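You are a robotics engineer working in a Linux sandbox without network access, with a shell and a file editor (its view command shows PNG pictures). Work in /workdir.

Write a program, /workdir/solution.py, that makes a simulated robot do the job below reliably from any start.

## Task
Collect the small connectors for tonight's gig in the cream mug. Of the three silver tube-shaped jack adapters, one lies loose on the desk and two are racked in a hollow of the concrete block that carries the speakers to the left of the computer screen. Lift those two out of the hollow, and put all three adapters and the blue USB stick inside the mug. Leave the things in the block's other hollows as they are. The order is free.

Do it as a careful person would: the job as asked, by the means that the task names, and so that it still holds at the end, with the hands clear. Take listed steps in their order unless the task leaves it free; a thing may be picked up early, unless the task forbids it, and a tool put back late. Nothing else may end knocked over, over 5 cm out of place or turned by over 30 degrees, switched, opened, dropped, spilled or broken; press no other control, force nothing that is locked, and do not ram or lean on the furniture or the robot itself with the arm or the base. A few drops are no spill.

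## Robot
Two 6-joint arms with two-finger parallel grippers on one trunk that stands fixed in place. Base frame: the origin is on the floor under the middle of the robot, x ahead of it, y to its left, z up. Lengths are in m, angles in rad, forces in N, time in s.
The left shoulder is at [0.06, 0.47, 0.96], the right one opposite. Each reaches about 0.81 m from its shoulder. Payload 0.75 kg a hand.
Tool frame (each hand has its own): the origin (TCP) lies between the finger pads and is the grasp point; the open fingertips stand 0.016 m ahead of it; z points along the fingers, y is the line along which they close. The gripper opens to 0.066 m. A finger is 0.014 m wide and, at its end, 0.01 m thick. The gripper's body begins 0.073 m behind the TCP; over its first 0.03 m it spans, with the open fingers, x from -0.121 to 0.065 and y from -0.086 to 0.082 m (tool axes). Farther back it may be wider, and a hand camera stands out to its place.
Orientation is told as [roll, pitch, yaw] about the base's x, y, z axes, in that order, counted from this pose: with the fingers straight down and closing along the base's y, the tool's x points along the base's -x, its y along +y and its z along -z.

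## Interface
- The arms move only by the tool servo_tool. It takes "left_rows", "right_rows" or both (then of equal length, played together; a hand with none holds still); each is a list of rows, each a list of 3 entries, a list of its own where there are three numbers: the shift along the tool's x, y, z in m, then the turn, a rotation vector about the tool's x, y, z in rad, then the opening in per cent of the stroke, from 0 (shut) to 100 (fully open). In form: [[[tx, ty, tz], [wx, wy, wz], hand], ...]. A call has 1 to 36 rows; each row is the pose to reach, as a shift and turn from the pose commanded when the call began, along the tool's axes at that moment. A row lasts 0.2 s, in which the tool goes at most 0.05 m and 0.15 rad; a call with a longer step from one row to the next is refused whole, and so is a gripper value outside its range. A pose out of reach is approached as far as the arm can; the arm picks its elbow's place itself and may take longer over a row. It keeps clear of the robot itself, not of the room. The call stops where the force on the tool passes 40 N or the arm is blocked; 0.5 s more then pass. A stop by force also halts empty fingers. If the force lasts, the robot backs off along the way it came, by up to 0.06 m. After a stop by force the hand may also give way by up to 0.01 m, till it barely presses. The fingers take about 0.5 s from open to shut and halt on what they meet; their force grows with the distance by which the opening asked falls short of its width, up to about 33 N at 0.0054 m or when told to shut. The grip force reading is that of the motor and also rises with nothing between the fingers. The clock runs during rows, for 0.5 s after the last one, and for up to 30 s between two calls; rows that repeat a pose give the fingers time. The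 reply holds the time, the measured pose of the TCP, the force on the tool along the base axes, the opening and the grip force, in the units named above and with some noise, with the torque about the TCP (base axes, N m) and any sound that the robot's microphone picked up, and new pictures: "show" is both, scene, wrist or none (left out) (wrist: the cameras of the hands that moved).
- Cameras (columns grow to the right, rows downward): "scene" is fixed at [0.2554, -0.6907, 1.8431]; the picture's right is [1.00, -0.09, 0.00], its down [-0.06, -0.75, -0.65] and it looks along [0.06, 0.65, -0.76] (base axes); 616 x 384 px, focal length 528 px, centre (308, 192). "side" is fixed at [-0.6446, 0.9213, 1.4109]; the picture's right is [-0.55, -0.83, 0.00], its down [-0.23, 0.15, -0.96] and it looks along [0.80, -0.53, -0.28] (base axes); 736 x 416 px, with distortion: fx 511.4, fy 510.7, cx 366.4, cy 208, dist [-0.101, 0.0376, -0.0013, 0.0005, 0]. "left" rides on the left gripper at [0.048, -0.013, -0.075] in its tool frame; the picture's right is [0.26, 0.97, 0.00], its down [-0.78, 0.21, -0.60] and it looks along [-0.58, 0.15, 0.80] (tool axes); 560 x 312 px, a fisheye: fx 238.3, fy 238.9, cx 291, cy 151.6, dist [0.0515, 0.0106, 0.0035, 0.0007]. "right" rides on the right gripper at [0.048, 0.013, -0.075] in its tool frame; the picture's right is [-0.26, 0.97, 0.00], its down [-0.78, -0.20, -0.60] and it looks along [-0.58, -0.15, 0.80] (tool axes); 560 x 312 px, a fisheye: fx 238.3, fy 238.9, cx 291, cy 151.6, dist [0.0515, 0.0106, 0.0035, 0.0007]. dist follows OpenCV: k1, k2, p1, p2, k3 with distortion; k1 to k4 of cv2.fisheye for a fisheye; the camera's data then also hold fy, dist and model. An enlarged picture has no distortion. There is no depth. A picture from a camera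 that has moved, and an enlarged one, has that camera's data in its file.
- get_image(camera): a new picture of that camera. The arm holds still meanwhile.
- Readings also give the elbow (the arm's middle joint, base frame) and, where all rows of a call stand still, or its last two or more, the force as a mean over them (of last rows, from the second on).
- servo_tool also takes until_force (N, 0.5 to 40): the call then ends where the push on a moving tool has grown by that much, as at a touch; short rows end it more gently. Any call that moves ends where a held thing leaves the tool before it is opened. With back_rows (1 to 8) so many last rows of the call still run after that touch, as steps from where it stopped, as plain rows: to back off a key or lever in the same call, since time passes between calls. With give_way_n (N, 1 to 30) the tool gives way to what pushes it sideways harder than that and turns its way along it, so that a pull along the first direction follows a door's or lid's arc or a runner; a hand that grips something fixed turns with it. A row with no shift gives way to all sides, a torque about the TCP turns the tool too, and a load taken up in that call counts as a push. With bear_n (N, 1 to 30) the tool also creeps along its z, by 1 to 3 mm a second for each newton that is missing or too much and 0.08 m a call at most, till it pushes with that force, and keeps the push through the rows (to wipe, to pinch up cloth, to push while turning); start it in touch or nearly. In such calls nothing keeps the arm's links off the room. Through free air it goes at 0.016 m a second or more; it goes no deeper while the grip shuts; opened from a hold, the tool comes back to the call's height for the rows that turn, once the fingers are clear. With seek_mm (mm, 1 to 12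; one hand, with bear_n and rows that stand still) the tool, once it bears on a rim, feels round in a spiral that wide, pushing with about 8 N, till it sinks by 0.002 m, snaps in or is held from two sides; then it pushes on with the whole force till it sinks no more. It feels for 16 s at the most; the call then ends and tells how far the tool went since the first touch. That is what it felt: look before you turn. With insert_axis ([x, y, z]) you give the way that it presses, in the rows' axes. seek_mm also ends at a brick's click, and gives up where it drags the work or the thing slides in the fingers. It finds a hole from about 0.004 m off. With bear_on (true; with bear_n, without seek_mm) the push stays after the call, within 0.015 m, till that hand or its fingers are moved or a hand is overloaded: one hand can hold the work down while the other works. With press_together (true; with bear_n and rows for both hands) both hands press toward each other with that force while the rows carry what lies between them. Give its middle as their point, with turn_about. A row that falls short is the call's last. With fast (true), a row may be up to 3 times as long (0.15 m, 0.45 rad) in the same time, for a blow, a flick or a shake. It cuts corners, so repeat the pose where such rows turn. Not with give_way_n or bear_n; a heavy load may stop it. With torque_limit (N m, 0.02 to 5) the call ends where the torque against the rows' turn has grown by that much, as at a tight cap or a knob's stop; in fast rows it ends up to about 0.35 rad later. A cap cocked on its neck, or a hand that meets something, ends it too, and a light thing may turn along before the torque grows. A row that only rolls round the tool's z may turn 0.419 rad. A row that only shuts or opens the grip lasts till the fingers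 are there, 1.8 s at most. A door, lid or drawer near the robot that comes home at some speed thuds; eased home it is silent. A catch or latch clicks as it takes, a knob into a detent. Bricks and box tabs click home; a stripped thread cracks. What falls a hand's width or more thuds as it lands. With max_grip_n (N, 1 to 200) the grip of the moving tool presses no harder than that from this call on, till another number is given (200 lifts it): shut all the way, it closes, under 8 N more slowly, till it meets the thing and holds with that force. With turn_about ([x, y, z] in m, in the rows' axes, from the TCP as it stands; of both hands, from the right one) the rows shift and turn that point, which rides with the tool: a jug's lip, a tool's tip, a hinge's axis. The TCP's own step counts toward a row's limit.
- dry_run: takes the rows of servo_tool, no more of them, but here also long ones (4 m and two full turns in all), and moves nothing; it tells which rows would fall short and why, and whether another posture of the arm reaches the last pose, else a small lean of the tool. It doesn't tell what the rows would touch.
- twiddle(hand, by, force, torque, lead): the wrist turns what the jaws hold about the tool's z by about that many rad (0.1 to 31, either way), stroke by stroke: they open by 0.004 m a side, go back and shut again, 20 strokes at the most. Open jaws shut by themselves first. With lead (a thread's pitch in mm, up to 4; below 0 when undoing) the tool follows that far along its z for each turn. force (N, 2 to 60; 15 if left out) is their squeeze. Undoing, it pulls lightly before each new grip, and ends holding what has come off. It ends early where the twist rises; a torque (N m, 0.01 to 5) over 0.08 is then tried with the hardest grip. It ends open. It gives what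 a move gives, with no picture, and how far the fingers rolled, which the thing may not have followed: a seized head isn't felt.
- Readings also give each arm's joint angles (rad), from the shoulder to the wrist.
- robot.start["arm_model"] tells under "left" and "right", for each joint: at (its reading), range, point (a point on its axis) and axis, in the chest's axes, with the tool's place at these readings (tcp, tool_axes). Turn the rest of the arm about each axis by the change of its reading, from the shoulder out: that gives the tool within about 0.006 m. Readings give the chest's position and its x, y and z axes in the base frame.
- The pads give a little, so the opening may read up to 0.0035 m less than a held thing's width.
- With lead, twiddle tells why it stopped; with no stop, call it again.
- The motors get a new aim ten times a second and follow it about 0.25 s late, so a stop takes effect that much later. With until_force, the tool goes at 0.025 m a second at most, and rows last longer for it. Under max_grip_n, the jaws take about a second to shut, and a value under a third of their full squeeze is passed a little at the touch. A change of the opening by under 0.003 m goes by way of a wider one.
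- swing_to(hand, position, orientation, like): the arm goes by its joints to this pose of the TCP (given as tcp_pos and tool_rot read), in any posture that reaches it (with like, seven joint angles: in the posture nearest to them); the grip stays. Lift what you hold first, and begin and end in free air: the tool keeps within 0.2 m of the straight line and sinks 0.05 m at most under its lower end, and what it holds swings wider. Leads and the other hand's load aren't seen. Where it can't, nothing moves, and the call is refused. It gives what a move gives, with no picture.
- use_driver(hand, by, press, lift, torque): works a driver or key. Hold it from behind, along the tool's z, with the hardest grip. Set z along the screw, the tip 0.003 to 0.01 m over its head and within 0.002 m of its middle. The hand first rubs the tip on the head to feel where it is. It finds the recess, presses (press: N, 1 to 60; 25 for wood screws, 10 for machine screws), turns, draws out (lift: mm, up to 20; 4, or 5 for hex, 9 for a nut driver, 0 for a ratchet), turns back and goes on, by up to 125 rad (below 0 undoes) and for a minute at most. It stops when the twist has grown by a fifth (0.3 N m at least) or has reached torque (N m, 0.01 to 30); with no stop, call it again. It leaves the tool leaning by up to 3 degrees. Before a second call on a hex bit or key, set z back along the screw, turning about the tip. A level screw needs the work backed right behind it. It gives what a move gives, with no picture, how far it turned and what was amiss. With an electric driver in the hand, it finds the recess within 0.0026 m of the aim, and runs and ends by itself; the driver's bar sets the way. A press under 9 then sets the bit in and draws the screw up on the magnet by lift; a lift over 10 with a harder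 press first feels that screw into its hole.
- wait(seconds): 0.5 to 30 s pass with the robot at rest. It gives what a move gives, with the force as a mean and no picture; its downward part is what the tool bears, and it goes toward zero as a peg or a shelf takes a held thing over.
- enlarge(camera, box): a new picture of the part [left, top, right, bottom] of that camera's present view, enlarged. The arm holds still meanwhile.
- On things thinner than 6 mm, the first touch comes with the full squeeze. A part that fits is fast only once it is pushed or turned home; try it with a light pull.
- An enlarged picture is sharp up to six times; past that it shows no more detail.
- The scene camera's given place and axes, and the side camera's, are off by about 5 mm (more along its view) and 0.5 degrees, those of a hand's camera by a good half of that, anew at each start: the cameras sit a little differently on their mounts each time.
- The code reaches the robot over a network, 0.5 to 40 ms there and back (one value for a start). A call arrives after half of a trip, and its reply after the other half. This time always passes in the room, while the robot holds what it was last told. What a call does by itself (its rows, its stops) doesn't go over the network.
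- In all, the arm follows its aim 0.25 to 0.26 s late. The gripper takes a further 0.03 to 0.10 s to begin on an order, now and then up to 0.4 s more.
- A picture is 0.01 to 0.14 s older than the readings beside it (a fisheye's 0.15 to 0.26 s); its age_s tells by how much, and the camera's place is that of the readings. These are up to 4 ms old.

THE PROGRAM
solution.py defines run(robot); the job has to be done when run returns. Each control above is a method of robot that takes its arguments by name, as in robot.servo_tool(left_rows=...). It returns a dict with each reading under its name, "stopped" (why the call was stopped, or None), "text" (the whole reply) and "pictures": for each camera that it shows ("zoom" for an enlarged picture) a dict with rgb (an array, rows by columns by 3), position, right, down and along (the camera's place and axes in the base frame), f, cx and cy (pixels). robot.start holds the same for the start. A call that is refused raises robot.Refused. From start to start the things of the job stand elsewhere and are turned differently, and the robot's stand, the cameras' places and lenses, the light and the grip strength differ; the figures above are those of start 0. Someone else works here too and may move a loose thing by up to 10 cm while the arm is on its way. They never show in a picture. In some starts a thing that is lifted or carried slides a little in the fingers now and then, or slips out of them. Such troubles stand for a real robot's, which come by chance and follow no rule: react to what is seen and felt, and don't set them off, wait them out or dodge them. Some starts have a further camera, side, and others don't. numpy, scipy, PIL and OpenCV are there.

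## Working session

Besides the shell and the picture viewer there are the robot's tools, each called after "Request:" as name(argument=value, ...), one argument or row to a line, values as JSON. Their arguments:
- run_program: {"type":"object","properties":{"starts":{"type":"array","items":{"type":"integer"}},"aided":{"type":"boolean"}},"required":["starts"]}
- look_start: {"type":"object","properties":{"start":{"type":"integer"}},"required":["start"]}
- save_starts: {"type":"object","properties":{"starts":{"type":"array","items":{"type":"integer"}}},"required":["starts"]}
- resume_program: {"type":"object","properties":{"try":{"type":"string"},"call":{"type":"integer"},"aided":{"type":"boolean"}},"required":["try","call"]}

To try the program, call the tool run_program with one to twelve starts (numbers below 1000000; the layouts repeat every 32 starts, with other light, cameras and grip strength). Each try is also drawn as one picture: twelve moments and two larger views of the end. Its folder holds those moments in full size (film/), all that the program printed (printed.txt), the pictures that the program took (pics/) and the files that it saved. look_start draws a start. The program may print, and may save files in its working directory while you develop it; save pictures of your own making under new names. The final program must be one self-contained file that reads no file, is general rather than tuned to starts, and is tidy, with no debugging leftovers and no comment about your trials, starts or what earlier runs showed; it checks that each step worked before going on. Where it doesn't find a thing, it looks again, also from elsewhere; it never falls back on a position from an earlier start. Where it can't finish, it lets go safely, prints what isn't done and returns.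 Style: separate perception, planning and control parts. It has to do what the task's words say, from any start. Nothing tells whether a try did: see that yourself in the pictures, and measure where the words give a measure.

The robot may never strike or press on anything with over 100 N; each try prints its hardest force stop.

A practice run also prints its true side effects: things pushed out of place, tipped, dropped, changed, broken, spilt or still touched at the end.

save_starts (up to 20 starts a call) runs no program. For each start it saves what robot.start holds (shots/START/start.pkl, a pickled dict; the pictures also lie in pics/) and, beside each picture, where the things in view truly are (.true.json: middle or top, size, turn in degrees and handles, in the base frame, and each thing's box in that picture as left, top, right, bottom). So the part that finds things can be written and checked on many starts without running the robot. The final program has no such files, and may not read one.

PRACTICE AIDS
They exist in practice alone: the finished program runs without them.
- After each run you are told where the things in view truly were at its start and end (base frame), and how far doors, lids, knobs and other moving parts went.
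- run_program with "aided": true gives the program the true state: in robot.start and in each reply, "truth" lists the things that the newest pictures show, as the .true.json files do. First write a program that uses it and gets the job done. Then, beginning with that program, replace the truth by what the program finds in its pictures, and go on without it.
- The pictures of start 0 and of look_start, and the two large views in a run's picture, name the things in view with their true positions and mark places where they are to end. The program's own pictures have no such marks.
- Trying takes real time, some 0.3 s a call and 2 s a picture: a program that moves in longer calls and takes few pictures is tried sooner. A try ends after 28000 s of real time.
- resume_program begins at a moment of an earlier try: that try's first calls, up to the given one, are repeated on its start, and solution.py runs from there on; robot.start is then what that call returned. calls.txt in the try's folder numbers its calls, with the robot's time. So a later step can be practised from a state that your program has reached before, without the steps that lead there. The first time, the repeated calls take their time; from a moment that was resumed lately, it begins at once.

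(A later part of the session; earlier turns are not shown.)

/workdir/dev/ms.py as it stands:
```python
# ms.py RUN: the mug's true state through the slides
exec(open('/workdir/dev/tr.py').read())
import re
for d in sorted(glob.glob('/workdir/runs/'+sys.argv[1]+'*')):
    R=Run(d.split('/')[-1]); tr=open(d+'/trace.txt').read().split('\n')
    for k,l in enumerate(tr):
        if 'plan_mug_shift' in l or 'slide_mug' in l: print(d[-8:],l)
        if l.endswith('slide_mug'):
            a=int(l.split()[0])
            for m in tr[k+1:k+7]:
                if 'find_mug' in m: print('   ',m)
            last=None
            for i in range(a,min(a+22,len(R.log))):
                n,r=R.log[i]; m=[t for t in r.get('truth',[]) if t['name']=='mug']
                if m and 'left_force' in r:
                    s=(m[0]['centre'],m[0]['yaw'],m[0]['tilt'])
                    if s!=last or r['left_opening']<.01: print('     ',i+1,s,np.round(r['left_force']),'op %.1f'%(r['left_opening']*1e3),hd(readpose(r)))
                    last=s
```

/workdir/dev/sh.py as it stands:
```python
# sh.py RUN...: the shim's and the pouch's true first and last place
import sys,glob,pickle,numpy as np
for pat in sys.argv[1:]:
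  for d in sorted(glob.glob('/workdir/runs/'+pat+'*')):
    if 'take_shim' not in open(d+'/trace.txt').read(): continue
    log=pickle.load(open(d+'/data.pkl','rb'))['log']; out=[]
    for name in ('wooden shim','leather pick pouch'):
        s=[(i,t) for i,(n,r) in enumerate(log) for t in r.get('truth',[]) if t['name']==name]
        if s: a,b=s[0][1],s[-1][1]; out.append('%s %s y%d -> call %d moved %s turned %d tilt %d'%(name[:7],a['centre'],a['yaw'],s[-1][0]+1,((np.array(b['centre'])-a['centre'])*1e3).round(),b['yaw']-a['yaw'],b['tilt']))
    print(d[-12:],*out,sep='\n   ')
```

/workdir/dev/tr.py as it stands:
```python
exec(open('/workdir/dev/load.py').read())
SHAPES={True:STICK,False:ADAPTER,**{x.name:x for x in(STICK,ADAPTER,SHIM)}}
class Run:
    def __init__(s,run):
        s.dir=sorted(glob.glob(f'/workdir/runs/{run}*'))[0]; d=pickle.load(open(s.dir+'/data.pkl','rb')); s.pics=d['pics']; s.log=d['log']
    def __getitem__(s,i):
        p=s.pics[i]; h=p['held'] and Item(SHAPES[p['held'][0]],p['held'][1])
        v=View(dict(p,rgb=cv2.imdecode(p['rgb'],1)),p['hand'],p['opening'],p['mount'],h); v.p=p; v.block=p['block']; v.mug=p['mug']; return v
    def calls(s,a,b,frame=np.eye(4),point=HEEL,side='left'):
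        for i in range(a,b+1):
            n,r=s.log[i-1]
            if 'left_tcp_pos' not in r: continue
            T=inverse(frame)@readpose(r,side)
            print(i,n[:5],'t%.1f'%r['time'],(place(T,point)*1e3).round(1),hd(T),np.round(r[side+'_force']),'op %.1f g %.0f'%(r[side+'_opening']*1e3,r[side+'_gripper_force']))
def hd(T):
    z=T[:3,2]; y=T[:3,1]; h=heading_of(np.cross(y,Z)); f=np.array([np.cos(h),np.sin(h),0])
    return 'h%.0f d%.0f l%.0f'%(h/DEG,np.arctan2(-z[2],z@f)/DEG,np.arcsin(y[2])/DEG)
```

```bash
cd /workdir && python3 dev/events.py 068 2>&1 | tail -60; python3 dev/sh.py 068 2>&1 | tail -20; python3 dev/ms.py 068 2>&1 | tail
```

```text
068_start315 in: jjju moves: 45:j[642 333]>[40 35] | 68 SOUND ['heard: thud']
068_start316 in: jjju moves: |
068_start317 in: jjju moves: 115:j[474 130]>[-44  70] | 116 jack adapter is not where it was')
068_start318 in: jjju moves: 35:j[592 283]>[51  4] 218:j[608 269]>[-6 -2] |
068_start319 in: jjju moves: |
068_start320 in: jjju moves: | 105 SOUND ['heard: thud'] 164 SOUND ['heard: thud']
068_start322 in: jjju moves: |
068_start323 in: jjju moves: |
068_start325 in: jjju moves: |
068_start326 in: jjju moves: |
068_start327 in: jjju moves: 38:j[642 283]>[40 34] 212:j[682 317]>[-29 -16] 257:j[653 302]>[-23 -13] 456:u[546  70]>[ 1 -6] |
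068_start328 in: jjju moves: 87:j[593 232]>[-5 -4] 147:j[424  80]>[2 7] 177:m[344  58]>[19 57] 239:m[365 120]>[-19 -61] |
068_start315
   wooden  [0.695, -0.165, 0.973] y-104 -> call 274 moved [-8.  6.  0.] turned -14 tilt 0
   leather [0.755, -0.152, 0.982] y-172 -> call 274 moved [0. 0. 0.] turned 0 tilt 0
068_start318
   wooden  [0.645, -0.215, 0.973] y-104 -> call 191 moved [16.  6.  0.] turned 2 tilt 0
   leather [0.705, -0.202, 0.982] y-172 -> call 191 moved [0. 0. 0.] turned 0 tilt 0
068_start327
   wooden  [0.695, -0.215, 0.973] y-104 -> call 309 moved [-5. -4.  0.] turned -15 tilt 0
   leather [0.755, -0.202, 0.982] y-172 -> call 309 moved [0. 0. 0.] turned 0 tilt 0
      178 ([0.363, 0.117, 0.848], 86.0, 1) [-3.  1. -0.] op 4.7 h-48 d90 l-0
      179 ([0.363, 0.117, 0.847], 86.0, 0) [-6.  5. -3.] op 25.6 h-48 d90 l-0
start328 227 slide_mug
    230   find_mug p60 (array([364.8, 100.3, 803.2]), 0.8) 0.4s
    232   find_mug p61 (array([363. ,  99.1, 801.7]), 0.77) 0.3s
    242   find_mug p62 (array([344.9,  40.7, 802.5]), 0.71) 0.4s
      228 ([0.363, 0.117, 0.847], 86.0, 0) [ 10. -11.   4.] op 25.8 h-52 d80 l-0
      238 ([0.365, 0.12, 0.848], 83.0, 1) [ 7. -8.  1.] op 3.6 h-48 d90 l-0
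      239 ([0.346, 0.059, 0.848], 83.0, 1) [ 3. -4. -0.] op 3.6 h-47 d90 l-0
      240 ([0.346, 0.059, 0.847], 82.0, 0) [ 3. -2.  0.] op 25.6 h-47 d90 l-0
```

```bash
cd /workdir && cp -r src tmp/src_c15 && cat src/10_geometry.py src/20_camera.py
```

```text
"""Collect three jack adapters and a USB stick in the mug.

The left arm does the work. Its readings are a few degrees off, so every close
move is steered by the hand camera, against the outline of a known shape.
An adapter that lies too deep in the hollow for the fingers is first drawn
forward with the wooden shim, which the right arm fetches and puts back.
A mug that crowds a connector is slid aside, and back at the end.
The parts are: geometry, perception, planning, control and the job itself.
Lengths are in m, angles in rad; a pose is a 4 x 4 matrix.
"""
import contextlib
import dataclasses
import functools
import itertools

import cv2
import numpy as np
from scipy.spatial.transform import Rotation

# =============================================================================
# Geometry: poses, the arm, and the shapes of the hand and of the things
# =============================================================================

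X, Y, Z = np.eye(3)
DEG = np.pi / 180
FINGERS_DOWN = np.diag([-1.0, 1.0, -1.0])


def unit(vector):
    return vector / np.linalg.norm(vector, axis=-1, keepdims=True)


def turn(vector):
    return Rotation.from_rotvec(vector).as_matrix()


def turn_vector(rotation):
    return Rotation.from_matrix(rotation).as_rotvec()


def pose(position=(0, 0, 0), rotation=np.eye(3)):
    matrix = np.eye(4)
    matrix[:3, :3], matrix[:3, 3] = rotation, position
    return matrix


def nudge(change):
    """The pose for six numbers: a shift and a rotation vector."""
    return pose(change[:3], turn(change[3:6]))


def level_pose(position, heading):
    return pose(position, turn(heading * Z))


def inverse(matrix):
    return pose(-matrix[:3, 3] @ matrix[:3, :3], matrix[:3, :3].T)


def place(matrix, points):
    return np.asarray(points) @ matrix[:3, :3].T + matrix[:3, 3]


def shifted(matrix, shift):
    return pose(shift) @ matrix


def heading_of(vector):
    return np.arctan2(vector[1], vector[0])


def pointing(heading, dip, roll=0.0):
    """Tool axes with the fingers along a heading, dipped below the level.

    At roll 0 the fingers close sideways and the camera hangs below them.
    """
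    return turn(heading * Z) @ turn((np.pi / 2 + dip) * Y) @ turn(roll * Z)


def straight_line(start, end, step, angle_step=None, first=False):
    """Poses from just after start, or with first from start itself, up to end."""
    shift, twist = end[:3, 3] - start[:3, 3], turn_vector(start[:3, :3].T @ end[:3, :3])
    count = int(max(np.linalg.norm(shift) / step, np.linalg.norm(twist) / (angle_step or 4 * step))) + 1
    return [pose(start[:3, 3] + share * shift, start[:3, :3] @ turn(share * twist))
            for share in np.linspace(0, 1, count + 1)[0 if first else 1:]]


def lattice(*axes):
    return np.stack(np.meshgrid(*axes, indexing="ij"), -1).reshape(-1, len(axes))


def span(low, high, step):
    return np.linspace(low, high, int(round((high - low) / step)) + 1)


def around(points, distance):
    """Six points round each of these."""
    return (points[:, None] + distance * np.array([X, Y, Z, -X, -Y, -Z])).reshape(-1, 3)


def run_lengths(curve):
    return np.r_[0, np.cumsum(np.linalg.norm(np.diff(curve, axis=0), axis=1))]


def resampled(values, curve, step):
    """Values that belong to the points of a curve, taken at even steps along it."""
    run = run_lengths(curve)
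    return np.column_stack([np.interp(np.arange(0, run[-1], step), run, column) for column in values.T])


def box_points(low, high, step):
    """Points all over the faces of a box; step is one length, or one for each axis."""
    counts = (np.subtract(high, low) / step).astype(int) + 2
    points = lattice(*map(np.linspace, low, high, counts))
    return points[((points == low) | (points == high)).any(1)]


def corner_distance(*beyond):
    """The signed distance from a solid, given how far a point is beyond each of its faces."""
    beyond = np.array(np.broadcast_arrays(*beyond))
    return np.linalg.norm(np.maximum(beyond, 0), axis=0) + np.minimum(beyond.max(0), 0)


def box_distance(points, low, high):
    return corner_distance(*np.moveaxis(np.maximum(low - points, points - high), -1, 0))


def circle(radius, height=0.0, count=48):
    angle = np.arange(count) * 2 * np.pi / count
    return np.column_stack([radius * np.cos(angle), radius * np.sin(angle), height + 0 * angle])


# --- the arm -----------------------------------------------------------------

SHOULDER = {"left": np.array([0.06, 0.47, 0.96]), "right": np.array([0.06, -0.47, 0.96])}
UPPER_ARM = np.array([0.0596, 0.0, 0.3])
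FOREARM = 0.3
WRIST_TO_TCP = 0.1997
JOINT_LOW = np.array([-3.054, -1.815, 0.035, -3.054, -1.833, -3.054])
JOINT_HIGH = np.array([3.054, 1.222, 3.107, 3.054, 2.199, 3.054])


def arm_points(joints, side="left"):
    """The elbow, the wrist and the tool pose for six joint angles."""
    upper = turn(-joints[0] * Z) @ turn(joints[1] * Y)
    fore = upper @ turn(joints[2] * Y)
    tool = fore @ turn(-joints[3] * Z) @ turn(joints[4] * Y) @ turn(-joints[5] * Z)
    elbow = SHOULDER[side] + upper @ UPPER_ARM
    wrist = elbow + FOREARM * fore[:, 2]
    return elbow, wrist, pose(wrist + WRIST_TO_TCP * tool[:, 2], tool)


def tool_pose(joints, side="left"):
    return arm_points(joints, side)[2]


def joint_angles(tool, side="left"):
    """The joint angles of the elbow-up posture for a tool pose, or None."""
    wrist = tool[:3, 3] - WRIST_TO_TCP * tool[:3, 2] - SHOULDER[side]
    upper = np.linalg.norm(UPPER_ARM)
    cosine = (wrist @ wrist - upper ** 2 - FOREARM ** 2) / (2 * upper * FOREARM)
    if abs(cosine) > 1:
        return None
    bend, crank = np.arccos(cosine), np.arctan2(UPPER_ARM[0], UPPER_ARM[2])
    lean = (np.arctan2(np.hypot(*wrist[:2]), wrist[2])
            - np.arctan2(FOREARM * np.sin(bend), upper + FOREARM * cosine))
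    heading = heading_of(wrist)
    rest = (turn(heading * Z) @ turn((lean + bend) * Y)).T @ tool[:3, :3]
    return np.array([-heading, lean - crank, bend + crank, -np.arctan2(rest[1, 2], rest[0, 2]),
                     np.arccos(np.clip(rest[2, 2], -1, 1)), -np.arctan2(rest[2, 1], -rest[2, 0])])


# --- the hand (tool frame) ---------------------------------------------------

STROKE = 0.066
TIP = np.array([0.0, 0.0, 0.016])           # midway between the fingertips
HEEL = TIP + 0.007 * X                      # the tips' edge on the camera's side
CAMERA = np.array([0.048, -0.013, -0.075])
FREE_SIGHT = unit(np.array([-0.27, 0.06, 0.96]))    # the middle of what it sees past the fingers
HAND_BODY = np.vstack([
    box_points((-0.022, -0.082, -0.103), (0.022, 0.082, -0.073), 0.02),     # the fingers' rail
    box_points((-0.121, -0.025, -0.135), (-0.03, 0.025, -0.09), 0.02),      # the bracket
    box_points((0.02, -0.028, -0.095), (0.066, 0.002, -0.068), 0.02),       # the camera
    *[circle(0.038, -back, 10) for back in (0.12, 0.15, 0.18, 0.21)]])      # the wrist
FINGER = np.vstack([        # the room that a finger needs, with y counted from its inner face
    box_points((-0.007, 0, -0.016), (0.007, 0.01, 0.016), (0.02, 0.03, 0.003)),
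    box_points((-0.0083, 0, -0.021), (0.0083, 0.0163, -0.016), (0.02, 0.03, 0.003)),
    box_points((-0.0183, 0, -0.042), (0.0156, 0.0242, -0.021), (0.02, 0.03, 0.003)),
    box_points((-0.028, 0, -0.073), (0.027, 0.028, -0.042), (0.02, 0.03, 0.016))])


def fingers(opening):
    return np.vstack([(FINGER + opening / 2 * Y) * [1, side, 1] for side in (1, -1)])


def hand_points(opening):
    return np.vstack([fingers(opening), HAND_BODY])


def finger_edge(back, opening, finger, camera_side, outer):
    """Points on one of the four long edges that a finger shows, so far back from its tip."""
    back = np.asarray(back, float)
    x = 0.0093 + 0.195 * back if camera_side else -0.0007 - 0.365 * back
    y = 0.0003 + 0.442 * back if outer else -0.0002 + 0.098 * back
    return TIP + np.column_stack([x, finger * (opening / 2 + y), -back])


def finger_hull(opening, finger):
    """Points round all that a finger hides."""
    back = span(0, 0.054, 0.003)
    edges = [finger_edge(back, opening, finger, *kind) for kind in itertools.product((True, False), repeat=2)]
    root = lattice((-0.0272, 0.0275), (0.007, 0.017, 0.027), (-0.045, -0.05, -0.055))
    foot = lattice((-0.0237, 0.0183), (0.008, 0.027), (-0.062, -0.071))
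    return np.vstack(edges + [(np.vstack([root, foot]) + opening / 2 * Y) * [1, finger, 1]])


# --- the block (its frame: x into the hollows, y to the left, z up; the origin
#     is on the floor of the leftmost hollow, in the middle of its mouth) ------

HOLLOWS = ((0.0, 0.0407), (-0.1082, 0.0425), (-0.2173, 0.0412))     # middle, half width
HOLLOW_HEIGHT = 0.0498
HOLLOW_FILLET = 0.0167
HOLLOW_FLOOR = 0.0008
HOLLOW_ROOM = ((-1, -0.0415, HOLLOW_FLOOR), (1, 0.0415, 0.0486))    # what the leftmost one leaves the fingers
BLOCK_SIDES = (-0.305, 0.0916)
BLOCK_FOOT, BLOCK_TOP = -0.022, 0.070


def hollow_outline(middle, half_width, step=0.003):
    """The mouth of a hollow, as a closed run of points."""
    corners = []
    for quarter, (left, up) in enumerate(((1, 1), (-1, 1), (-1, -1), (1, -1))):
        angle = np.linspace(quarter, quarter + 1, 12) * np.pi / 2
        centre = np.array([left * (half_width - HOLLOW_FILLET), up * (HOLLOW_HEIGHT / 2 - HOLLOW_FILLET)])
        corners.append(centre + HOLLOW_FILLET * np.column_stack([np.cos(angle), np.sin(angle)]))
    loop = np.vstack(corners + corners[:1])[:49] + [middle, HOLLOW_HEIGHT / 2]
    return np.insert(resampled(loop, loop, step), 0, 0, axis=1)


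def in_hollow(points):
    """How far points in the block's frame are inside the nearest hollow's walls."""
    up = np.abs(points[..., 2] - HOLLOW_HEIGHT / 2) - HOLLOW_HEIGHT / 2 + HOLLOW_FILLET
    return np.max([HOLLOW_FILLET - corner_distance(np.abs(points[..., 1] - middle) - half_width + HOLLOW_FILLET, up)
                   for middle, half_width in HOLLOWS], axis=0)


# --- the workplace (its frame: the block's origin, turned square to the desk) -

BLOCK_SKEW = 28 * DEG
DESK_LEVEL = -0.194
DESK_CORNER = (-0.283, 0.098)       # its front left one
FURNITURE = (       # turn, low corner, high corner
    (BLOCK_SKEW, (0.0, BLOCK_SIDES[0], BLOCK_FOOT), (0.3, BLOCK_SIDES[1], 0.8)),    # block and speakers
    (0.0, (0.0, -1.5, -0.05), (0.5, 0.11, -0.015)),                                 # shelf
    (0.0, (0.0, 0.07, -0.2), (0.5, 0.11, -0.02)),                                   # its side
    (0.0, (0.19, -1.5, -0.05), (0.5, -0.2, 0.8)),                                   # screen
    (12 * DEG, (-0.085, -0.013, -0.2), (0.02, 0.09, -0.098)),                       # recorder
    (0.0, (-0.085, -1.5, -0.2), (0.2, -0.355, -0.13)),                              # audio interface
    (0.0, (-0.205, -1.5, -0.2), (0.0, -0.52, -0.17)))                               # keyboard


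# --- the mug (its frame: x towards the handle, the origin under its middle) ---

MUG_HEIGHT, MUG_RADIUS, MUG_BORE = 0.095, 0.039, 0.0355
HANDLE_BOX = ((0.0, -0.009, 0.018), (0.078, 0.009, 0.088))
MUG_OUTLINE = np.vstack([circle(MUG_RADIUS, height) for height in (0, MUG_HEIGHT)])
HANDLE_LOOP = np.array([(0.05, 0, 0.08), (0.06, 0, 0.078), (0.068, 0, 0.07), (0.072, 0, 0.056), (0.068, 0, 0.042)])


# --- the connectors (frame: x along the thing, z up; the origin is in the
#     middle of the blunt end) -------------------------------------------------

@dataclasses.dataclass(frozen=True)
class Shape:
    """A thick body with a thin plug."""
    name: str
    length: float
    body_length: float
    width: float
    height: float
    plug_width: float
    grips: tuple        # where along it the fingers may take it, best first
    blue: bool

    def parts(self):
        """The body's and the plug's box."""
        body, plug = np.array([0, self.width, self.height]) / 2, np.array([0, self.plug_width, self.height / 2]) / 2
        return (-body, body + self.body_length * X), (self.body_length * X - plug, plug + self.length * X)

    def points(self, step=0.02):
        return np.vstack([box_points(low, high, (step, 0.02, 0.02)) for low, high in self.parts()])


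ADAPTER = Shape("jack adapter", 0.048, 0.018, 0.0125, 0.0113, 0.0064, (0.01,), False)
STICK = Shape("USB stick", 0.052, 0.040, 0.018, 0.009, 0.012, (0.021, 0.012, 0.029), True)
SHIM = Shape("wooden shim", 0.13, 0.13, 0.018, 0.003, 0.0, (), False)
AXIS_HEIGHT = HOLLOW_FLOOR + ADAPTER.height / 2      # of an adapter in the hollow
BARREL_RADIUS, SOCKET_RADIUS = 0.006, 0.0018


@dataclasses.dataclass
class Item:
    shape: Shape
    pose: np.ndarray

    def points(self, step=0.02):
        return place(self.pose, self.shape.points(step))

    def at(self, along):
        return place(self.pose, along * X)

    def middle(self):
        return self.at(self.shape.length / 2)

    def ground(self):
        """The level on which it lies."""
        return self.pose[2, 3] - self.shape.height / 2

    def seen_from(self, frame):
        return Item(self.shape, inverse(frame) @ self.pose)


def ring(radius, first=0.0, last=2 * np.pi, count=32):
    """Points of a circle round the x axis, counted from the top."""
    angle = np.linspace(first, last, count, endpoint=False) + (last - first) / count / 2
    return radius * np.column_stack([0 * angle, np.sin(angle), np.cos(angle)])


# =============================================================================
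# Perception
# =============================================================================

class View:
    """A picture of the hand camera, with the hand's pose, its opening and what it holds."""

    def __init__(self, picture, hand=None, opening=None, mount=np.eye(4), held=None):
        self.rgb = np.asarray(picture["rgb"], np.float32)
        self.smooth = cv2.GaussianBlur(self.rgb, (0, 0), 0.7)
        axes = np.column_stack([picture[name] for name in ("right", "down", "along")])
        self.camera = pose(picture["position"], axes) @ mount
        self.focal = np.array([picture["f"], picture.get("fy", picture["f"])])
        self.centre = np.array([picture["cx"], picture["cy"]]) - 0.5
        self.model, self.dist = picture.get("model"), picture.get("dist")
        self.size = np.array(self.rgb.shape[1::-1])
        self.hand, self.opening, self.held = hand, opening, held
        self.block = None       # the block's pose as it showed from here

    def pixels(self, points):
        x, y, z = np.moveaxis((points - self.camera[:3, 3]) @ self.camera[:3, :3], -1, 0)
        if self.model == "fisheye":
            radius = np.hypot(x, y) + 1e-12
            angle = np.minimum(np.arctan2(radius, z), 1.5)
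            scale = angle * np.polyval(np.r_[self.dist[::-1], 1], angle ** 2) / radius
            a, b = x * scale, y * scale
        else:
            a, b = x / np.maximum(z, 1e-4), y / np.maximum(z, 1e-4)
            if self.model == "radial":
                k1, k2, p1, p2, k3 = self.dist
                r2 = np.minimum(a * a + b * b, 1.5)
                scale = np.polyval([k3, k2, k1, 1], r2)
                a, b = (a * scale + 2 * p1 * a * b + p2 * (r2 + 2 * a * a),
                        b * scale + 2 * p2 * a * b + p1 * (r2 + 2 * b * b))
        return np.stack([a, b], -1) * self.focal + self.centre

    def colours(self, pixels, image=None):
        flat = pixels.reshape(-1, pixels.shape[-2], 2).astype(np.float32)
        image = self.smooth if image is None else image
        values = [cv2.remap(image, part, None, cv2.INTER_LINEAR, borderMode=cv2.BORDER_REPLICATE)
                  for part in np.array_split(flat, len(flat) // 30000 + 1)]
        return np.concatenate(values).reshape(pixels.shape[:-1] + image.shape[2:])

    def inside(self, pixels):
        fits = ((pixels > 2) & (pixels < self.size - 3)).all(-1)
        if self.model == "fisheye":
            fits &= np.linalg.norm((pixels - self.centre) / self.focal, axis=-1) < 1.12
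        return fits

    def finger_mask(self):
        mask = np.zeros(self.rgb.shape[:2], np.uint8)
        parts = [self.held.points()] if self.held else []
        for finger in (1, -1):
            points = finger_hull(self.opening, finger)
            parts += [points[points[:, 2] > -0.04], points[points[:, 2] < -0.03]]
        for part in parts:
            corners = np.clip(self.pixels(place(self.hand, part)), -3e4, 3e4).astype(np.int32)
            cv2.fillConvexPoly(mask, cv2.convexHull(corners), 255)
        return cv2.dilate(mask, np.ones((5, 5), np.uint8))

    def shows(self, pixels):
        """Which pixels are in the picture and not behind the fingers."""
        return self.inside(pixels) & (self.colours(pixels, self.finger_mask) == 0)


def normals_of(curves):
    tangent = unit(np.concatenate([np.gradient(curve, axis=-2) for curve in curves], -2) + 1e-12)
    return np.stack([tangent[..., 1], -tangent[..., 0]], -1)


def colour_step(before, after):
    """The strength of an edge of any colour, from 0 to 1."""
    change = np.linalg.norm(after - before, axis=-1)
    return change / (change + 12 + 0.1 * np.linalg.norm(after + before, axis=-1))


def rising_step(before, after):
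    """The strength of an edge from dark to bright, from 0 to 1."""
    change = np.maximum((after - before).sum(-1), 0)
    return change / (change + 20 + 0.1 * (after + before).sum(-1))


def find_edges(view, curves, reach, step, masked):
    """The strongest edge across each point of the curves: place, normal and weight."""
    points, normals = np.vstack(curves), normals_of(curves)
    offsets = np.arange(-reach - 1, reach + 1.01, 0.25)
    profile = view.colours(points[:, None] + offsets[:, None] * normals[:, None])
    before, after, offsets = profile[:, :-8], profile[:, 8:], offsets[4:-4]
    strength = step(before, after)
    change = np.linalg.norm(after - before, axis=-1) * (strength > 0)
    peaks = np.zeros_like(change, bool)
    peaks[:, 1:-1] = (change[:, 1:-1] >= change[:, :-2]) & (change[:, 1:-1] > change[:, 2:])
    merit = peaks * strength * (1 - 0.4 * (offsets / reach) ** 2)
    found = points + offsets[merit.argmax(1), None] * normals
    seen = view.shows(found) if masked else view.inside(found)
    return found, normals, np.minimum(merit.max(1) / 0.4, 1) * seen, seen


def fit_outline(views, outline, spread, reaches, step=colour_step, start=None, masked=True):
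    """Fit parameters so that outline(view, parameters), curves in pixels, lies on edges.

    spread is how far each parameter is expected to be from zero; reaches are the
    search distances of the rounds, as angles. Gives the parameters and the share of
    the visible outline that lies on an edge.
    """
    spread = np.asarray(spread, float)
    values = np.zeros(len(spread)) if start is None else np.array(start, float)

    def points_at(parameters):
        return np.vstack([curve for view in views for curve in outline(view, parameters)])

    for reach in reaches:
        parts = [find_edges(view, outline(view, values), max(1.5, reach * view.focal[0]), step, masked)
                 for view in views]
        found, normals, weight, seen = (np.concatenate(column) for column in zip(*parts))
        slack = np.concatenate([np.full(len(part[0]), max(0.5, reach * view.focal[0] / 3))
                                for view, part in zip(views, parts)])
        here = points_at(values)
        miss = ((found - here) * normals).sum(1) / slack
        slope = np.column_stack([((points_at(values + 1e-3 * change) - here) * normals).sum(1) * 1e3 / slack
                                 for change in np.diag(spread)])
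        move = np.zeros(len(spread))
        for _ in range(6):
            trust = 0.25 * weight / (1 + (miss - slope @ move) ** 2) ** 2
            move = np.linalg.solve((slope.T * trust) @ slope + np.eye(len(spread)),
                                   slope.T @ (trust * miss) - values / spread)
        values = values + move * spread
    agrees = weight * (np.abs(miss - slope @ move) < 1.5)
    return values, agrees.sum() / max(seen.sum(), 0.25 * len(seen))


def edge_support(view, curves, gap=1.0, step=colour_step, masked=True):
    """The mean edge strength along curves, which may hold many guesses at once."""
    points, normals = np.concatenate(curves, -2), normals_of(curves)
    seen = view.shows(points) if masked else view.inside(points)
    strength = step(view.colours(points - gap * normals), view.colours(points + gap * normals))
    return (strength * seen).sum(-1) / np.maximum(seen.sum(-1), 0.6 * seen.shape[-1])


# --- the hand camera's mount -------------------------------------------------

def finger_outline(opening):
    """The edges of the fingers that the hand camera sees against the background."""
    curves = []
    for finger in (1, -1):
        curves.append(finger_edge(span(0.002, 0.04, 0.002), opening, finger, True, True))
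        if opening > 0.015:
            curves.append(finger_edge(span(0.002, 0.05, 0.002), opening, finger, False, False))
        if opening > 0.03 or finger > 0:
            corners = [finger_edge([0], opening, finger, side, False)[0] for side in (True, False)]
            curves.append(np.linspace(*corners, 8)[1:-1])
    return curves


def find_mount(views):
    """How the hand camera really sits, from the fingers: a correction and its merit."""
    def outline(view, change):
        undo = view.camera @ inverse(nudge(change)) @ inverse(view.camera)
        play = change[6] * (view.opening - STROKE / 2) / STROKE + change[7]
        return [view.pixels(place(undo @ view.hand, curve)) for curve in finger_outline(view.opening + play)]

    shifts = lattice(*[span(-0.009, 0.009, 0.001)] * 3)
    support = sum(edge_support(view, [view.pixels(place(view.hand, curve) - (shifts @ view.camera[:3, :3].T)[:, None])
                                      for curve in finger_outline(view.opening)], 0.006 * view.focal[0], masked=False)
                  for view in views)
    best = shifts[np.argmax(support)]
    change, merit = fit_outline(views, outline, [0.004] * 3 + [0.005] * 3 + [0.0005] * 2,
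                                (0.02, 0.012, 0.012, 0.008, 0.006, 0.006), start=np.r_[best, np.zeros(5)], masked=False)
    return nudge(change), merit
```

```bash
cd /workdir && cat src/25_block.py src/30_desk.py src/35_shim.py
```

```text
# --- the block ---------------------------------------------------------------

MOUTHS = [hollow_outline(*hollow) for hollow in HOLLOWS]


def fit_block(view, guess, leeway):
    """The block's pose as this picture shows it, and the merit of the fit."""
    sight = place(inverse(guess), view.camera[:3, 3])
    cell = max(0.0015, leeway / 15)
    shifts = lattice([0], span(-leeway, leeway, cell), span(-leeway, leeway, cell))
    gap = max(cell * view.focal[0] / np.linalg.norm(sight), 1.5)
    trials = []
    for nearer, roll in lattice((-0.5, 0, 0.5), (-2, 0, 2)) * leeway if leeway > 0.01 else [(0, 0)]:
        trial = guess @ pose(nearer * unit(sight), turn(roll * X))
        curves = [view.pixels(place(trial, mouth[::2] + shifts[:, None])) for mouth in MOUTHS]
        support = edge_support(view, curves, gap, rising_step)
        trials.append((support.max(), trial @ pose(shifts[support.argmax()])))
    guess = max(trials, key=lambda pair: pair[0])[1]

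    def outline(view, change):
        return [view.pixels(place(guess @ nudge(change), mouth)) for mouth in MOUTHS]

    change, merit = fit_outline([view], outline, [leeway] * 3 + [3 * leeway] * 3,
                                (0.03, 0.03, 0.02, 0.014, 0.01, 0.007, 0.005, 0.004), rising_step)
    return guess @ nudge(change), merit


def follow_block(view, guess):
    """Fit the block near a guess, with more leeway as long as the fit is doubtful."""
    fits = []
    for leeway in (0.008, 0.015, 0.022, 0.03):
        fits.append(fit_block(view, guess, leeway))
        if fits[-1][1] > 0.8:
            break
    return max(fits, key=lambda fit: fit[1])


def likeness(image, seen, template):
    """The correlation of a template of noughts and ones with the seen pixels, at each place in an image."""
    def total(values, weights=np.ones_like(template)):
        return cv2.matchTemplate((values * seen).astype(np.float32), weights, cv2.TM_CCORR)

    image, count = image - image.mean(), np.maximum(total(1), 1)
    mean, share = total(image) / count, total(1, template) / count
    spread = np.maximum((total(image ** 2) / count - mean ** 2) * share * (1 - share), 1e-4)
    coverage = np.minimum(count / (0.75 * template.size), 1)
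    return (total(image, template) / count - mean * share) / np.sqrt(spread) * coverage ** 2


def find_block(view):
    """Search a picture for an upright face with the block's three hollows."""
    cell = 0.004
    across, up = span(*BLOCK_SIDES, cell), span(BLOCK_FOOT, BLOCK_TOP, cell)
    face = lattice([0], across, up)
    template = (in_hollow(face) < 0).reshape(len(across), len(up)).astype(np.float32)
    sideways, heights = span(-0.7, 0.7, cell), span(0.85, 1.2, cell)
    brightness, guesses = np.log(view.smooth.sum(-1) + 40), []
    for heading, distance in itertools.product(span(-30, 60, 10) * DEG, 0.2 * 1.05 ** np.arange(28)):
        plane = level_pose(view.camera[:3, 3] * [1, 1, 0], heading) @ pose(distance * X)
        pixels = view.pixels(place(plane, lattice([0], sideways, heights))).reshape(len(sideways), -1, 2)
        match = likeness(view.colours(pixels, brightness), view.shows(pixels), template)
        i, j = np.unravel_index(match.argmax(), match.shape)
        guess = plane @ pose([0, sideways[i] - across[0], heights[j] - up[0]])
        if np.linalg.norm(guess[:3, 3] - SHOULDER["left"]) < 0.85:
            guesses.append((match.max(), guess))
    fits, bearings = [], np.empty((0, 3))
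    for _, guess in sorted(guesses, key=lambda pair: -pair[0]):
        bearing = unit(guess[:3, 3] - view.camera[:3, 3])
        if len(fits) < 10 and (np.linalg.norm(bearings - bearing, axis=1) < 0.08).sum() < 3:
            fits.append(fit_block(view, guess, 0.02))
            bearings = np.vstack([bearings, bearing])
    block, merit = max(fits, key=lambda fit: fit[1], default=(None, 0))
    for _ in range(2 if fits else 0):
        block, merit = fit_block(view, block, 0.02)
    return block, merit


FACE_RIM = ring(BARREL_RADIUS, -130 * DEG, 130 * DEG)
FACE_SOCKET = ring(SOCKET_RADIUS, count=12)


def face_curves(view, middles):
    """The rim and the socket of barrel faces with these middles in the block's frame."""
    return [view.pixels(place(view.block, middles[..., None, :] + shape)) for shape in (FACE_RIM, FACE_SOCKET)]


def face_support(view, rim, socket):
    gap = 0.0005 * view.focal[0] / np.linalg.norm(view.block[:3, 3] - view.camera[:3, 3])
    return 0.75 * edge_support(view, [rim], gap, rising_step) + 0.25 * edge_support(view, [socket], gap)


def find_barrel_faces(views):
    """The blunt ends of adapters in the hollow: (merit, middle in the block's frame), best first."""
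    heights = AXIS_HEIGHT + span(-0.0005, 0.0005, 0.0005)
    places = lattice(span(-0.02, 0.135, 0.002), span(-0.035, 0.035, 0.0005), heights)
    supports, discs, seen = [], [], 0
    for view in views:
        rim, socket = face_curves(view, places)
        supports.append(face_support(view, rim, socket))
        seen += np.minimum(view.shows(rim).mean(1) / 0.6, 1)
        discs.append((socket.mean(1), np.linalg.norm(rim[:, 0] - socket.mean(1), axis=1)))
    supports, faces = np.array(supports), []
    for _ in range(3):
        merit = supports.sum(0) / np.maximum(seen, 2)
        best = merit.argmax()
        change, _ = fit_outline(views, lambda view, change: face_curves(view, places[best] + change)[:1],
                                [0.01, 0.002, 0.0004], (0.005, 0.003, 0.002), rising_step)
        faces.append((merit[best], places[best] + change))
        for support, (middles, radii) in zip(supports, discs):
            support[np.linalg.norm(middles - middles[best], axis=1) < 0.8 * radii[best]] = 0
    return faces


# --- the things on the desk --------------------------------------------------

def top_view(view, middle, reach, cell):
    """The picture laid on a level plane: the places, their colours and which of them it shows."""
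    steps = span(-reach, reach, cell)
    places = (middle + lattice(steps, steps, [0])).reshape(len(steps), -1, 3)
    pixels = view.pixels(places)
    return places, view.colours(pixels), view.shows(pixels)


def coolness(colours):
    """Blue against red. The wood of the desk is the warmest thing, in light and in shade."""
    return np.log((colours[..., 2] + 10) / (colours[..., 0] + 10))


def ramp(values, low, high):
    return np.clip((values - low) / (high - low), 0, 1).astype(np.float32)


def mean_under(kernel, values, seen, least=0.6):
    """The mean of the seen values under a kernel; it sinks where too few are seen."""
    kernel = (kernel / kernel.sum()).astype(np.float32)
    sums = cv2.filter2D(np.dstack([values * seen, seen]).astype(np.float32), -1, kernel, borderType=cv2.BORDER_CONSTANT)
    return sums[..., 0] / np.maximum(sums[..., 1], least)


def narrow_parts(image, width):
    """What rises above its surroundings in an image and is less than so many cells wide."""
    size = int(width / 2) * 2 + 1
    return image - cv2.morphologyEx(image, cv2.MORPH_OPEN, np.ones((size, size), np.uint8))


def busyness(colours, seen, cell):
    """The relative change of colour per millimetre at the edges round each cell."""
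    slopes = np.gradient(cv2.GaussianBlur(np.log(colours + 10), (0, 0), 0.0004 / cell), 1000 * cell, axis=(0, 1))
    steepness = np.sqrt(np.square(slopes).sum(0).mean(-1)) * cv2.erode(seen.astype(np.uint8), None)
    disc = cv2.getStructuringElement(cv2.MORPH_ELLIPSE, (int(0.009 / cell) | 1,) * 2)
    return cv2.morphologyEx(steepness, cv2.MORPH_CLOSE, disc)


def creaminess(colours, wood):
    red, green, blue = np.moveaxis(colours, -1, 0)
    return ramp(coolness(colours) - wood, 0.25, 0.6) * ramp(green, 90, 190) * (red > blue)


def connector_looks(shape, colours, seen, cell, known):
    """For each cell of a top view, how like a body, a plug and the bare desk it looks.

    Where the thing is known to be, a paler blue will do for the stick, since glare washes
    it out, and sharp edges will do for an adapter, since it mirrors the desk.
    """
    cool = coolness(colours)
    wood = np.percentile(cool[seen], 10)
    smooth = cv2.GaussianBlur(np.where(seen, cool, 2), (0, 0), 0.001 / cell)
    ground = smooth - narrow_parts(smooth, 0.026 / cell)
    blue = ramp(cool - wood, 0.6, 1.0) if known and shape.blue else ramp(cool - wood, 1.2, 1.6)
    odd = ramp(cool - ground, 0.1, 0.35)
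    bare = 1 - np.maximum(odd, ramp(ground - wood, 0.45, 0.7))
    if shape.blue:
        dark = ramp(narrow_parts(-np.log(colours[..., 1] + 10), 0.04 / cell), 0.3, 0.7)
        return blue, (odd + dark) / 2 * (1 - blue), bare
    other = np.maximum(blue, ramp(cool - wood, 0.4, 0.7) * ramp(colours[..., 1], 170, 210))
    other = cv2.dilate(other - narrow_parts(other, 0.004 / cell), np.ones((int(0.004 / cell) | 1,) * 2, np.uint8))
    metal = odd * (1 - other)
    if known:
        busy = ramp(busyness(colours, seen, cell), 0.035, 0.1)
        metal, bare = 0.4 * metal + 0.6 * busy, 0.4 * bare + 0.6 * (1 - busy)
    return metal, metal, bare


def find_connectors(view, shape, spot, reach, cell, headings=None, count=1):
    """Connectors that lie within reach of a point of the desk: (merit, connector), best first."""
    known = headings is not None
    headings = headings if known else span(0, 350, 10) * DEG
    margin, middle = 0.044, spot + shape.height / 2 * Z
    places, colours, seen = top_view(view, middle, reach + margin, cell)
    if seen.mean() < 0.05:
        return []
    body_look, plug_look, bare = connector_looks(shape, colours, seen, cell, known)
    steps, sight = span(-margin, margin, cell), middle - view.camera[:3, 3]
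    ray = np.outer(span(-0.3, 0.3, 0.15) * shape.height, sight / sight[2])
    rays = lattice(steps, steps, [0]).reshape(len(steps), -1, 1, 3) + ray
    merits = []
    for heading in headings:
        local = rays @ turn(heading * Z) + shape.length / 2 * X
        body, plug = (box_distance(local, *box).min(-1) for box in shape.parts())
        thick, thin = mean_under(body < 0, body_look, seen), mean_under((plug < 0) & (body > 0), plug_look, seen)
        fill = 0.85 * thick + 0.15 * thin if shape.blue else np.sqrt(np.maximum(thick * thin, 0))
        outside, (along, across, _) = np.minimum(body, plug), np.moveaxis(local[:, :, 2], -1, 0)
        sides = (along < 0, along > shape.length, across > 0, across < 0)
        taken = [mean_under((outside > 0.002) & (outside < 0.008) & side, 1 - bare, seen, 0.3) for side in sides]
        merits.append(fill - 0.5 * np.mean(taken[2:], 0) - 0.5 * np.max(taken, 0))
    merit, best_heading = np.max(merits, 0), np.argmax(merits, 0)
    merit[np.abs(places - spot)[..., :2].max(-1) > reach] = -1
    found = []
    for _ in range(count):
        best = np.unravel_index(merit.argmax(), merit.shape)
        lying = level_pose(places[best], headings[best_heading[best]]) @ pose(-shape.length / 2 * X)
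        found.append((merit[best], Item(shape, lying)))
        merit[np.linalg.norm(places - places[best], axis=-1) < 0.04] = -1
    return found


def grain_heading(view, connector):
    """The connector's heading, from the way that its edges and glints run."""
    places, colours, seen = top_view(view, connector.middle(), 0.032, 0.0005)
    local = place(inverse(connector.pose), places)
    near = np.min([box_distance(local, *box) for box in connector.shape.parts()], 0) < 0.003
    near &= cv2.erode(seen.astype(np.uint8), np.ones((7, 7), np.uint8)) > 0
    slope_x, slope_y = np.gradient(cv2.GaussianBlur(np.log(colours + 10), (0, 0), 1), axis=(0, 1))
    rough = heading_of(connector.pose[:3, 0])
    slopes = ((slope_y - 1j * slope_x) * np.exp(-1j * rough))[near]
    return rough + np.angle((slopes ** 2)[np.abs(slopes.imag) < 0.6 * np.abs(slopes.real)].sum()) / 2


def find_again(view, shape, spot, reach, heading):
    """A connector whose place and heading are roughly known, found closely: (merit, connector)."""
    for _, rough in find_connectors(view, shape, spot, reach, 0.0007, heading + span(-20, 20, 8) * DEG):
        foot = rough.middle() - shape.height / 2 * Z
        return find_connectors(view, shape, foot, 0.006, 0.0007, [grain_heading(view, rough)])[0]
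    return 0, None


def with_plug(view, stick):
    """The stick, turned end for end if the outline of its plug shows better that way."""
    _, (low, high) = stick.shape.parts()
    corners = [(low[0] + 0.003, low[1], high[2]), (high[0], low[1], high[2]), high, (low[0] + 0.003, high[1], high[2])]
    sides = [np.linspace(*ends, 8)[1:-1] for ends in zip(corners, corners[1:])]
    shifts = lattice(span(-0.005, 0.005, 0.0005), span(-0.003, 0.003, 0.0005), [0])
    gap = max(1.0, 0.0006 * view.focal[0] / np.linalg.norm(stick.middle() - view.camera[:3, 3]))

    def support(option):
        curves = [view.pixels(place(option.pose, side + shifts[:, None])) for side in sides]
        return np.prod([edge_support(view, [curve], gap) for curve in curves], 0).max()

    return max(stick, Item(stick.shape, stick.pose @ level_pose(low[0] * X, np.pi)), key=support)


def mug_edges(camera):
    """The edge of a mug's bore and its silhouette, as a camera sees them; all in the mug's frame."""
    facing, half = heading_of(camera), np.arccos(min(MUG_RADIUS / np.hypot(*camera[:2]), 1))

    def arc(radius, height, first, last):
        angle = facing + np.linspace(first, last, int(abs(last - first) / 0.13) + 2)
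        return np.column_stack([radius * np.cos(angle), radius * np.sin(angle), height + 0 * angle])

    lip = MUG_HEIGHT - 0.002
    top, foot = arc(MUG_RADIUS, lip, half, 2 * np.pi - half), arc(MUG_RADIUS, 0.003, -half, half)
    wall = [foot, np.linspace(top[-1], foot[0], 10), np.linspace(foot[-1], top[0], 10)]
    return [arc(MUG_BORE, lip, 2 * np.pi, 0), top] + (wall if half > 0.7 else [])


def fit_mug(view, guess):
    """The mug's pose from its edges, and the merit of the fit, which sinks if the rim is hidden."""
    camera, rim = place(inverse(guess), view.camera[:3, 3]), pose(MUG_HEIGHT * Z)
    edges = mug_edges(camera)

    def outline(view, change):
        return [view.pixels(place(guess @ rim @ nudge(np.r_[change, 0]) @ inverse(rim), edge)) for edge in edges]

    reaches = np.array([0.006, 0.005, 0.0035, 0.0025, 0.0015, 0.001]) / np.linalg.norm(camera - MUG_HEIGHT * Z)
    change, merit = fit_outline([view], outline, [0.008, 0.008, 0.012, 0.04, 0.04], reaches, rising_step)
    return shifted(guess, change[:3]), merit * min(view.shows(outline(view, change)[0]).mean() / 0.5, 1)


def find_mug(view, spot, reach, slack=0.016):
    """The upright mug within reach of a point of the desk, whose level may be off by slack, and the fit's merit."""
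    cell, fits = 0.0015, []
    steps = span(-0.048, 0.048, cell)
    radius = np.hypot(*np.meshgrid(steps, steps))
    above = max(view.camera[2, 3] - spot[2] - MUG_HEIGHT, 0.05)
    for rise in np.linspace(-slack, slack, int(20 * slack / above) + 2):
        places, colours, seen = top_view(view, spot + (MUG_HEIGHT + rise) * Z, reach + 0.048, cell)
        if seen.mean() < 0.05:
            continue
        cream = creaminess(colours, np.percentile(coolness(colours[seen]), 10))
        rim, outside, inside = (mean_under((radius > low) & (radius < high), cream, seen) for low, high in
                                ((MUG_BORE, MUG_RADIUS), (MUG_RADIUS + 0.002, 0.047), (0.026, MUG_BORE - 0.002)))
        score = (rim - 0.5 * (outside + inside)) * (np.abs(places - spot)[..., :2].max(-1) <= reach)
        best = np.unravel_index(score.argmax(), score.shape)
        fits.append(fit_mug(view, pose(places[best] - MUG_HEIGHT * Z)))
    return max(fits, key=lambda fit: fit[1], default=(None, 0))


def with_handle(view, mug):
    """The mug's pose, turned to where the picture shows its handle or cannot show it."""
    body, covered = place(mug, MUG_OUTLINE * [1.05, 1.05, 1]), np.zeros(view.rgb.shape[:2], np.uint8)
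    cv2.fillConvexPoly(covered, cv2.convexHull(view.pixels(body).astype(np.int32)), 255)
    turned = [level_pose(mug[:3, 3], heading) for heading in np.arange(0, 360, 3) * DEG]
    pixels = view.pixels(np.array([place(option, HANDLE_LOOP) for option in turned]))
    seen, colours = view.shows(pixels) & (view.colours(pixels, covered) == 0), view.colours(pixels)
    cream = creaminess(colours, np.percentile(coolness(colours), 10))
    score = np.where(seen, cream, 0.3).mean(1)
    return turned[np.argmax(sum(np.roll(score, shift) for shift in range(-2, 3)))]


# --- the wooden shim (frame: x from its round end to its square one, z up) ----

def shim_rim(step=0.001):
    """Points all round the shim, and the outward normals there."""
    corners, normals = [], []
    for quarter, radius in enumerate((0.0035, 0.0075, 0.0075, 0.0035)):
        outward = circle(1, count=16)[np.arange(4 * quarter, 4 * quarter + 5) % 16]
        centre = SHIM.length / 2 * X + np.sign(outward[2]) * (np.array([SHIM.length, SHIM.width, 0]) / 2 - radius)
        corners.append(centre + radius * outward)
        normals.append(outward)
    loop, outward = (np.vstack(part + part[:1])[:21] for part in (corners, normals))
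    return resampled(loop, loop, step), resampled(outward, loop, step)


def shim_edges(camera, count=72):
    """The shim's silhouette for a camera in its frame, in even steps as seen from there; its normals point outwards."""
    points, outward = shim_rim()
    facing = np.tanh(20 * (unit(camera - points) * outward).sum(1))
    points[:, 2] = -facing * np.sign(camera[2]) * SHIM.height / 2
    sights = unit(points - camera)
    return resampled(points, sights, run_lengths(sights)[-1] / count)[::1 if camera[2] < 0 else -1]


def shim_step(inside, outside):
    """The strength of an edge round orange wood, which may glare white, from 0 to 1."""
    paler = np.maximum((inside - outside) @ [1, 0, -1], 0)
    within, beyond = (np.maximum(ramp(-coolness(side), 0.7, 1.2), ramp(side[..., 1], 170, 230))
                      for side in (inside, outside))
    return np.maximum(paler / (paler + 8 + 0.1 * inside[..., 0]), within * (1 - beyond) * colour_step(inside, outside))


def fit_shim(view, guess, spread, pivot=SHIM.length / 2 * X):
    """The shim's pose from its outline, and the merit of the fit. spread and pivot count in its own frame."""
    edges = shim_edges(place(inverse(guess), view.camera[:3, 3]))

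    def moved(change):
        return guess @ pose(pivot) @ nudge(change) @ pose(-pivot)

    change, merit = fit_outline([view], lambda view, change: [view.pixels(place(moved(change), edges))],
                                spread, (0.045, 0.03, 0.02, 0.014, 0.01, 0.007, 0.005), shim_step)
    return moved(change), merit


def follow_shim(view, guess, leeway):
    """The shim's pose near a guess, and the merit of the fit."""
    camera, middle = view.camera[:3, 3], place(guess, SHIM.length / 2 * X)
    edges, sight = shim_edges(place(inverse(guess), camera))[::2], unit(middle - camera)
    across, steps, tilts = unit(np.cross(sight, guess[:3, 0])), span(-leeway, leeway, 0.003), span(-8, 8, 4) * DEG
    shifts = lattice(steps, steps) @ [across, np.cross(sight, across)]
    gap, trials = 0.002 * view.focal[0] / np.linalg.norm(middle - camera), []
    for nearer, yaw, pitch in lattice(span(-leeway, leeway, 0.018), tilts, tilts):
        trial = pose(middle - nearer * sight, guess[:3, :3] @ turn((0, pitch, yaw))) @ pose(-SHIM.length / 2 * X)
        support = edge_support(view, [view.pixels(place(trial, edges) + shifts[:, None])], gap, shim_step)
        trials.append((support.max(), shifted(trial, shifts[support.argmax()])))
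    trials.sort(key=lambda pair: -pair[0])
    fits = [fit_shim(view, trial, [0.01] * 3 + [0.04, 0.07, 0.07]) for _, trial in trials[:6]]
    return max(fits, key=lambda fit: fit[1])


def fit_held_shim(view, guess):
    """The pose of the shim in the fingers, where it can pivot but hardly slide; and the merit of the fit."""
    pivot = place(inverse(guess) @ view.hand, TIP / 2)
    trials = [guess @ pose(pivot, turn(pitch * Y)) @ pose(-pivot) for pitch in span(-12, 12, 3) * DEG]
    return max((fit_shim(view, trial, [0.001, 0.001, 0.0007, 0.01, 0.05, 0.01], pivot) for trial in trials),
               key=lambda fit: fit[1])


def find_shim(view, spot, reach):
    """The shim, lying within reach of a point of the shelf with its round end to the right; and the merit."""
    cell, margin = 0.002, 0.076
    places, colours, seen = top_view(view, spot, reach + margin, cell)
    orange = ramp(narrow_parts(colours[..., 0] - colours[..., 2], 0.03 / cell), 10, 50)
    steps, headings, merits = span(-margin, margin, cell), span(0, 176, 4) * DEG, []
    for heading in headings:
        local = lattice(steps, steps, [0]).reshape(len(steps), -1, 3) @ turn(heading * Z)
        outside = box_distance(local + SHIM.length / 2 * X, *SHIM.parts()[0])
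        beside = np.abs(outside - 0.007) < 0.004
        merits.append(mean_under(outside < 0, orange, seen, 0.8) - mean_under(beside, orange, seen))
    which, *best = np.unravel_index(np.argmax(merits), np.shape(merits))
    return follow_shim(view, level_pose(places[tuple(best)], headings[which]) @ pose(-SHIM.length / 2 * X), 0.04)
```

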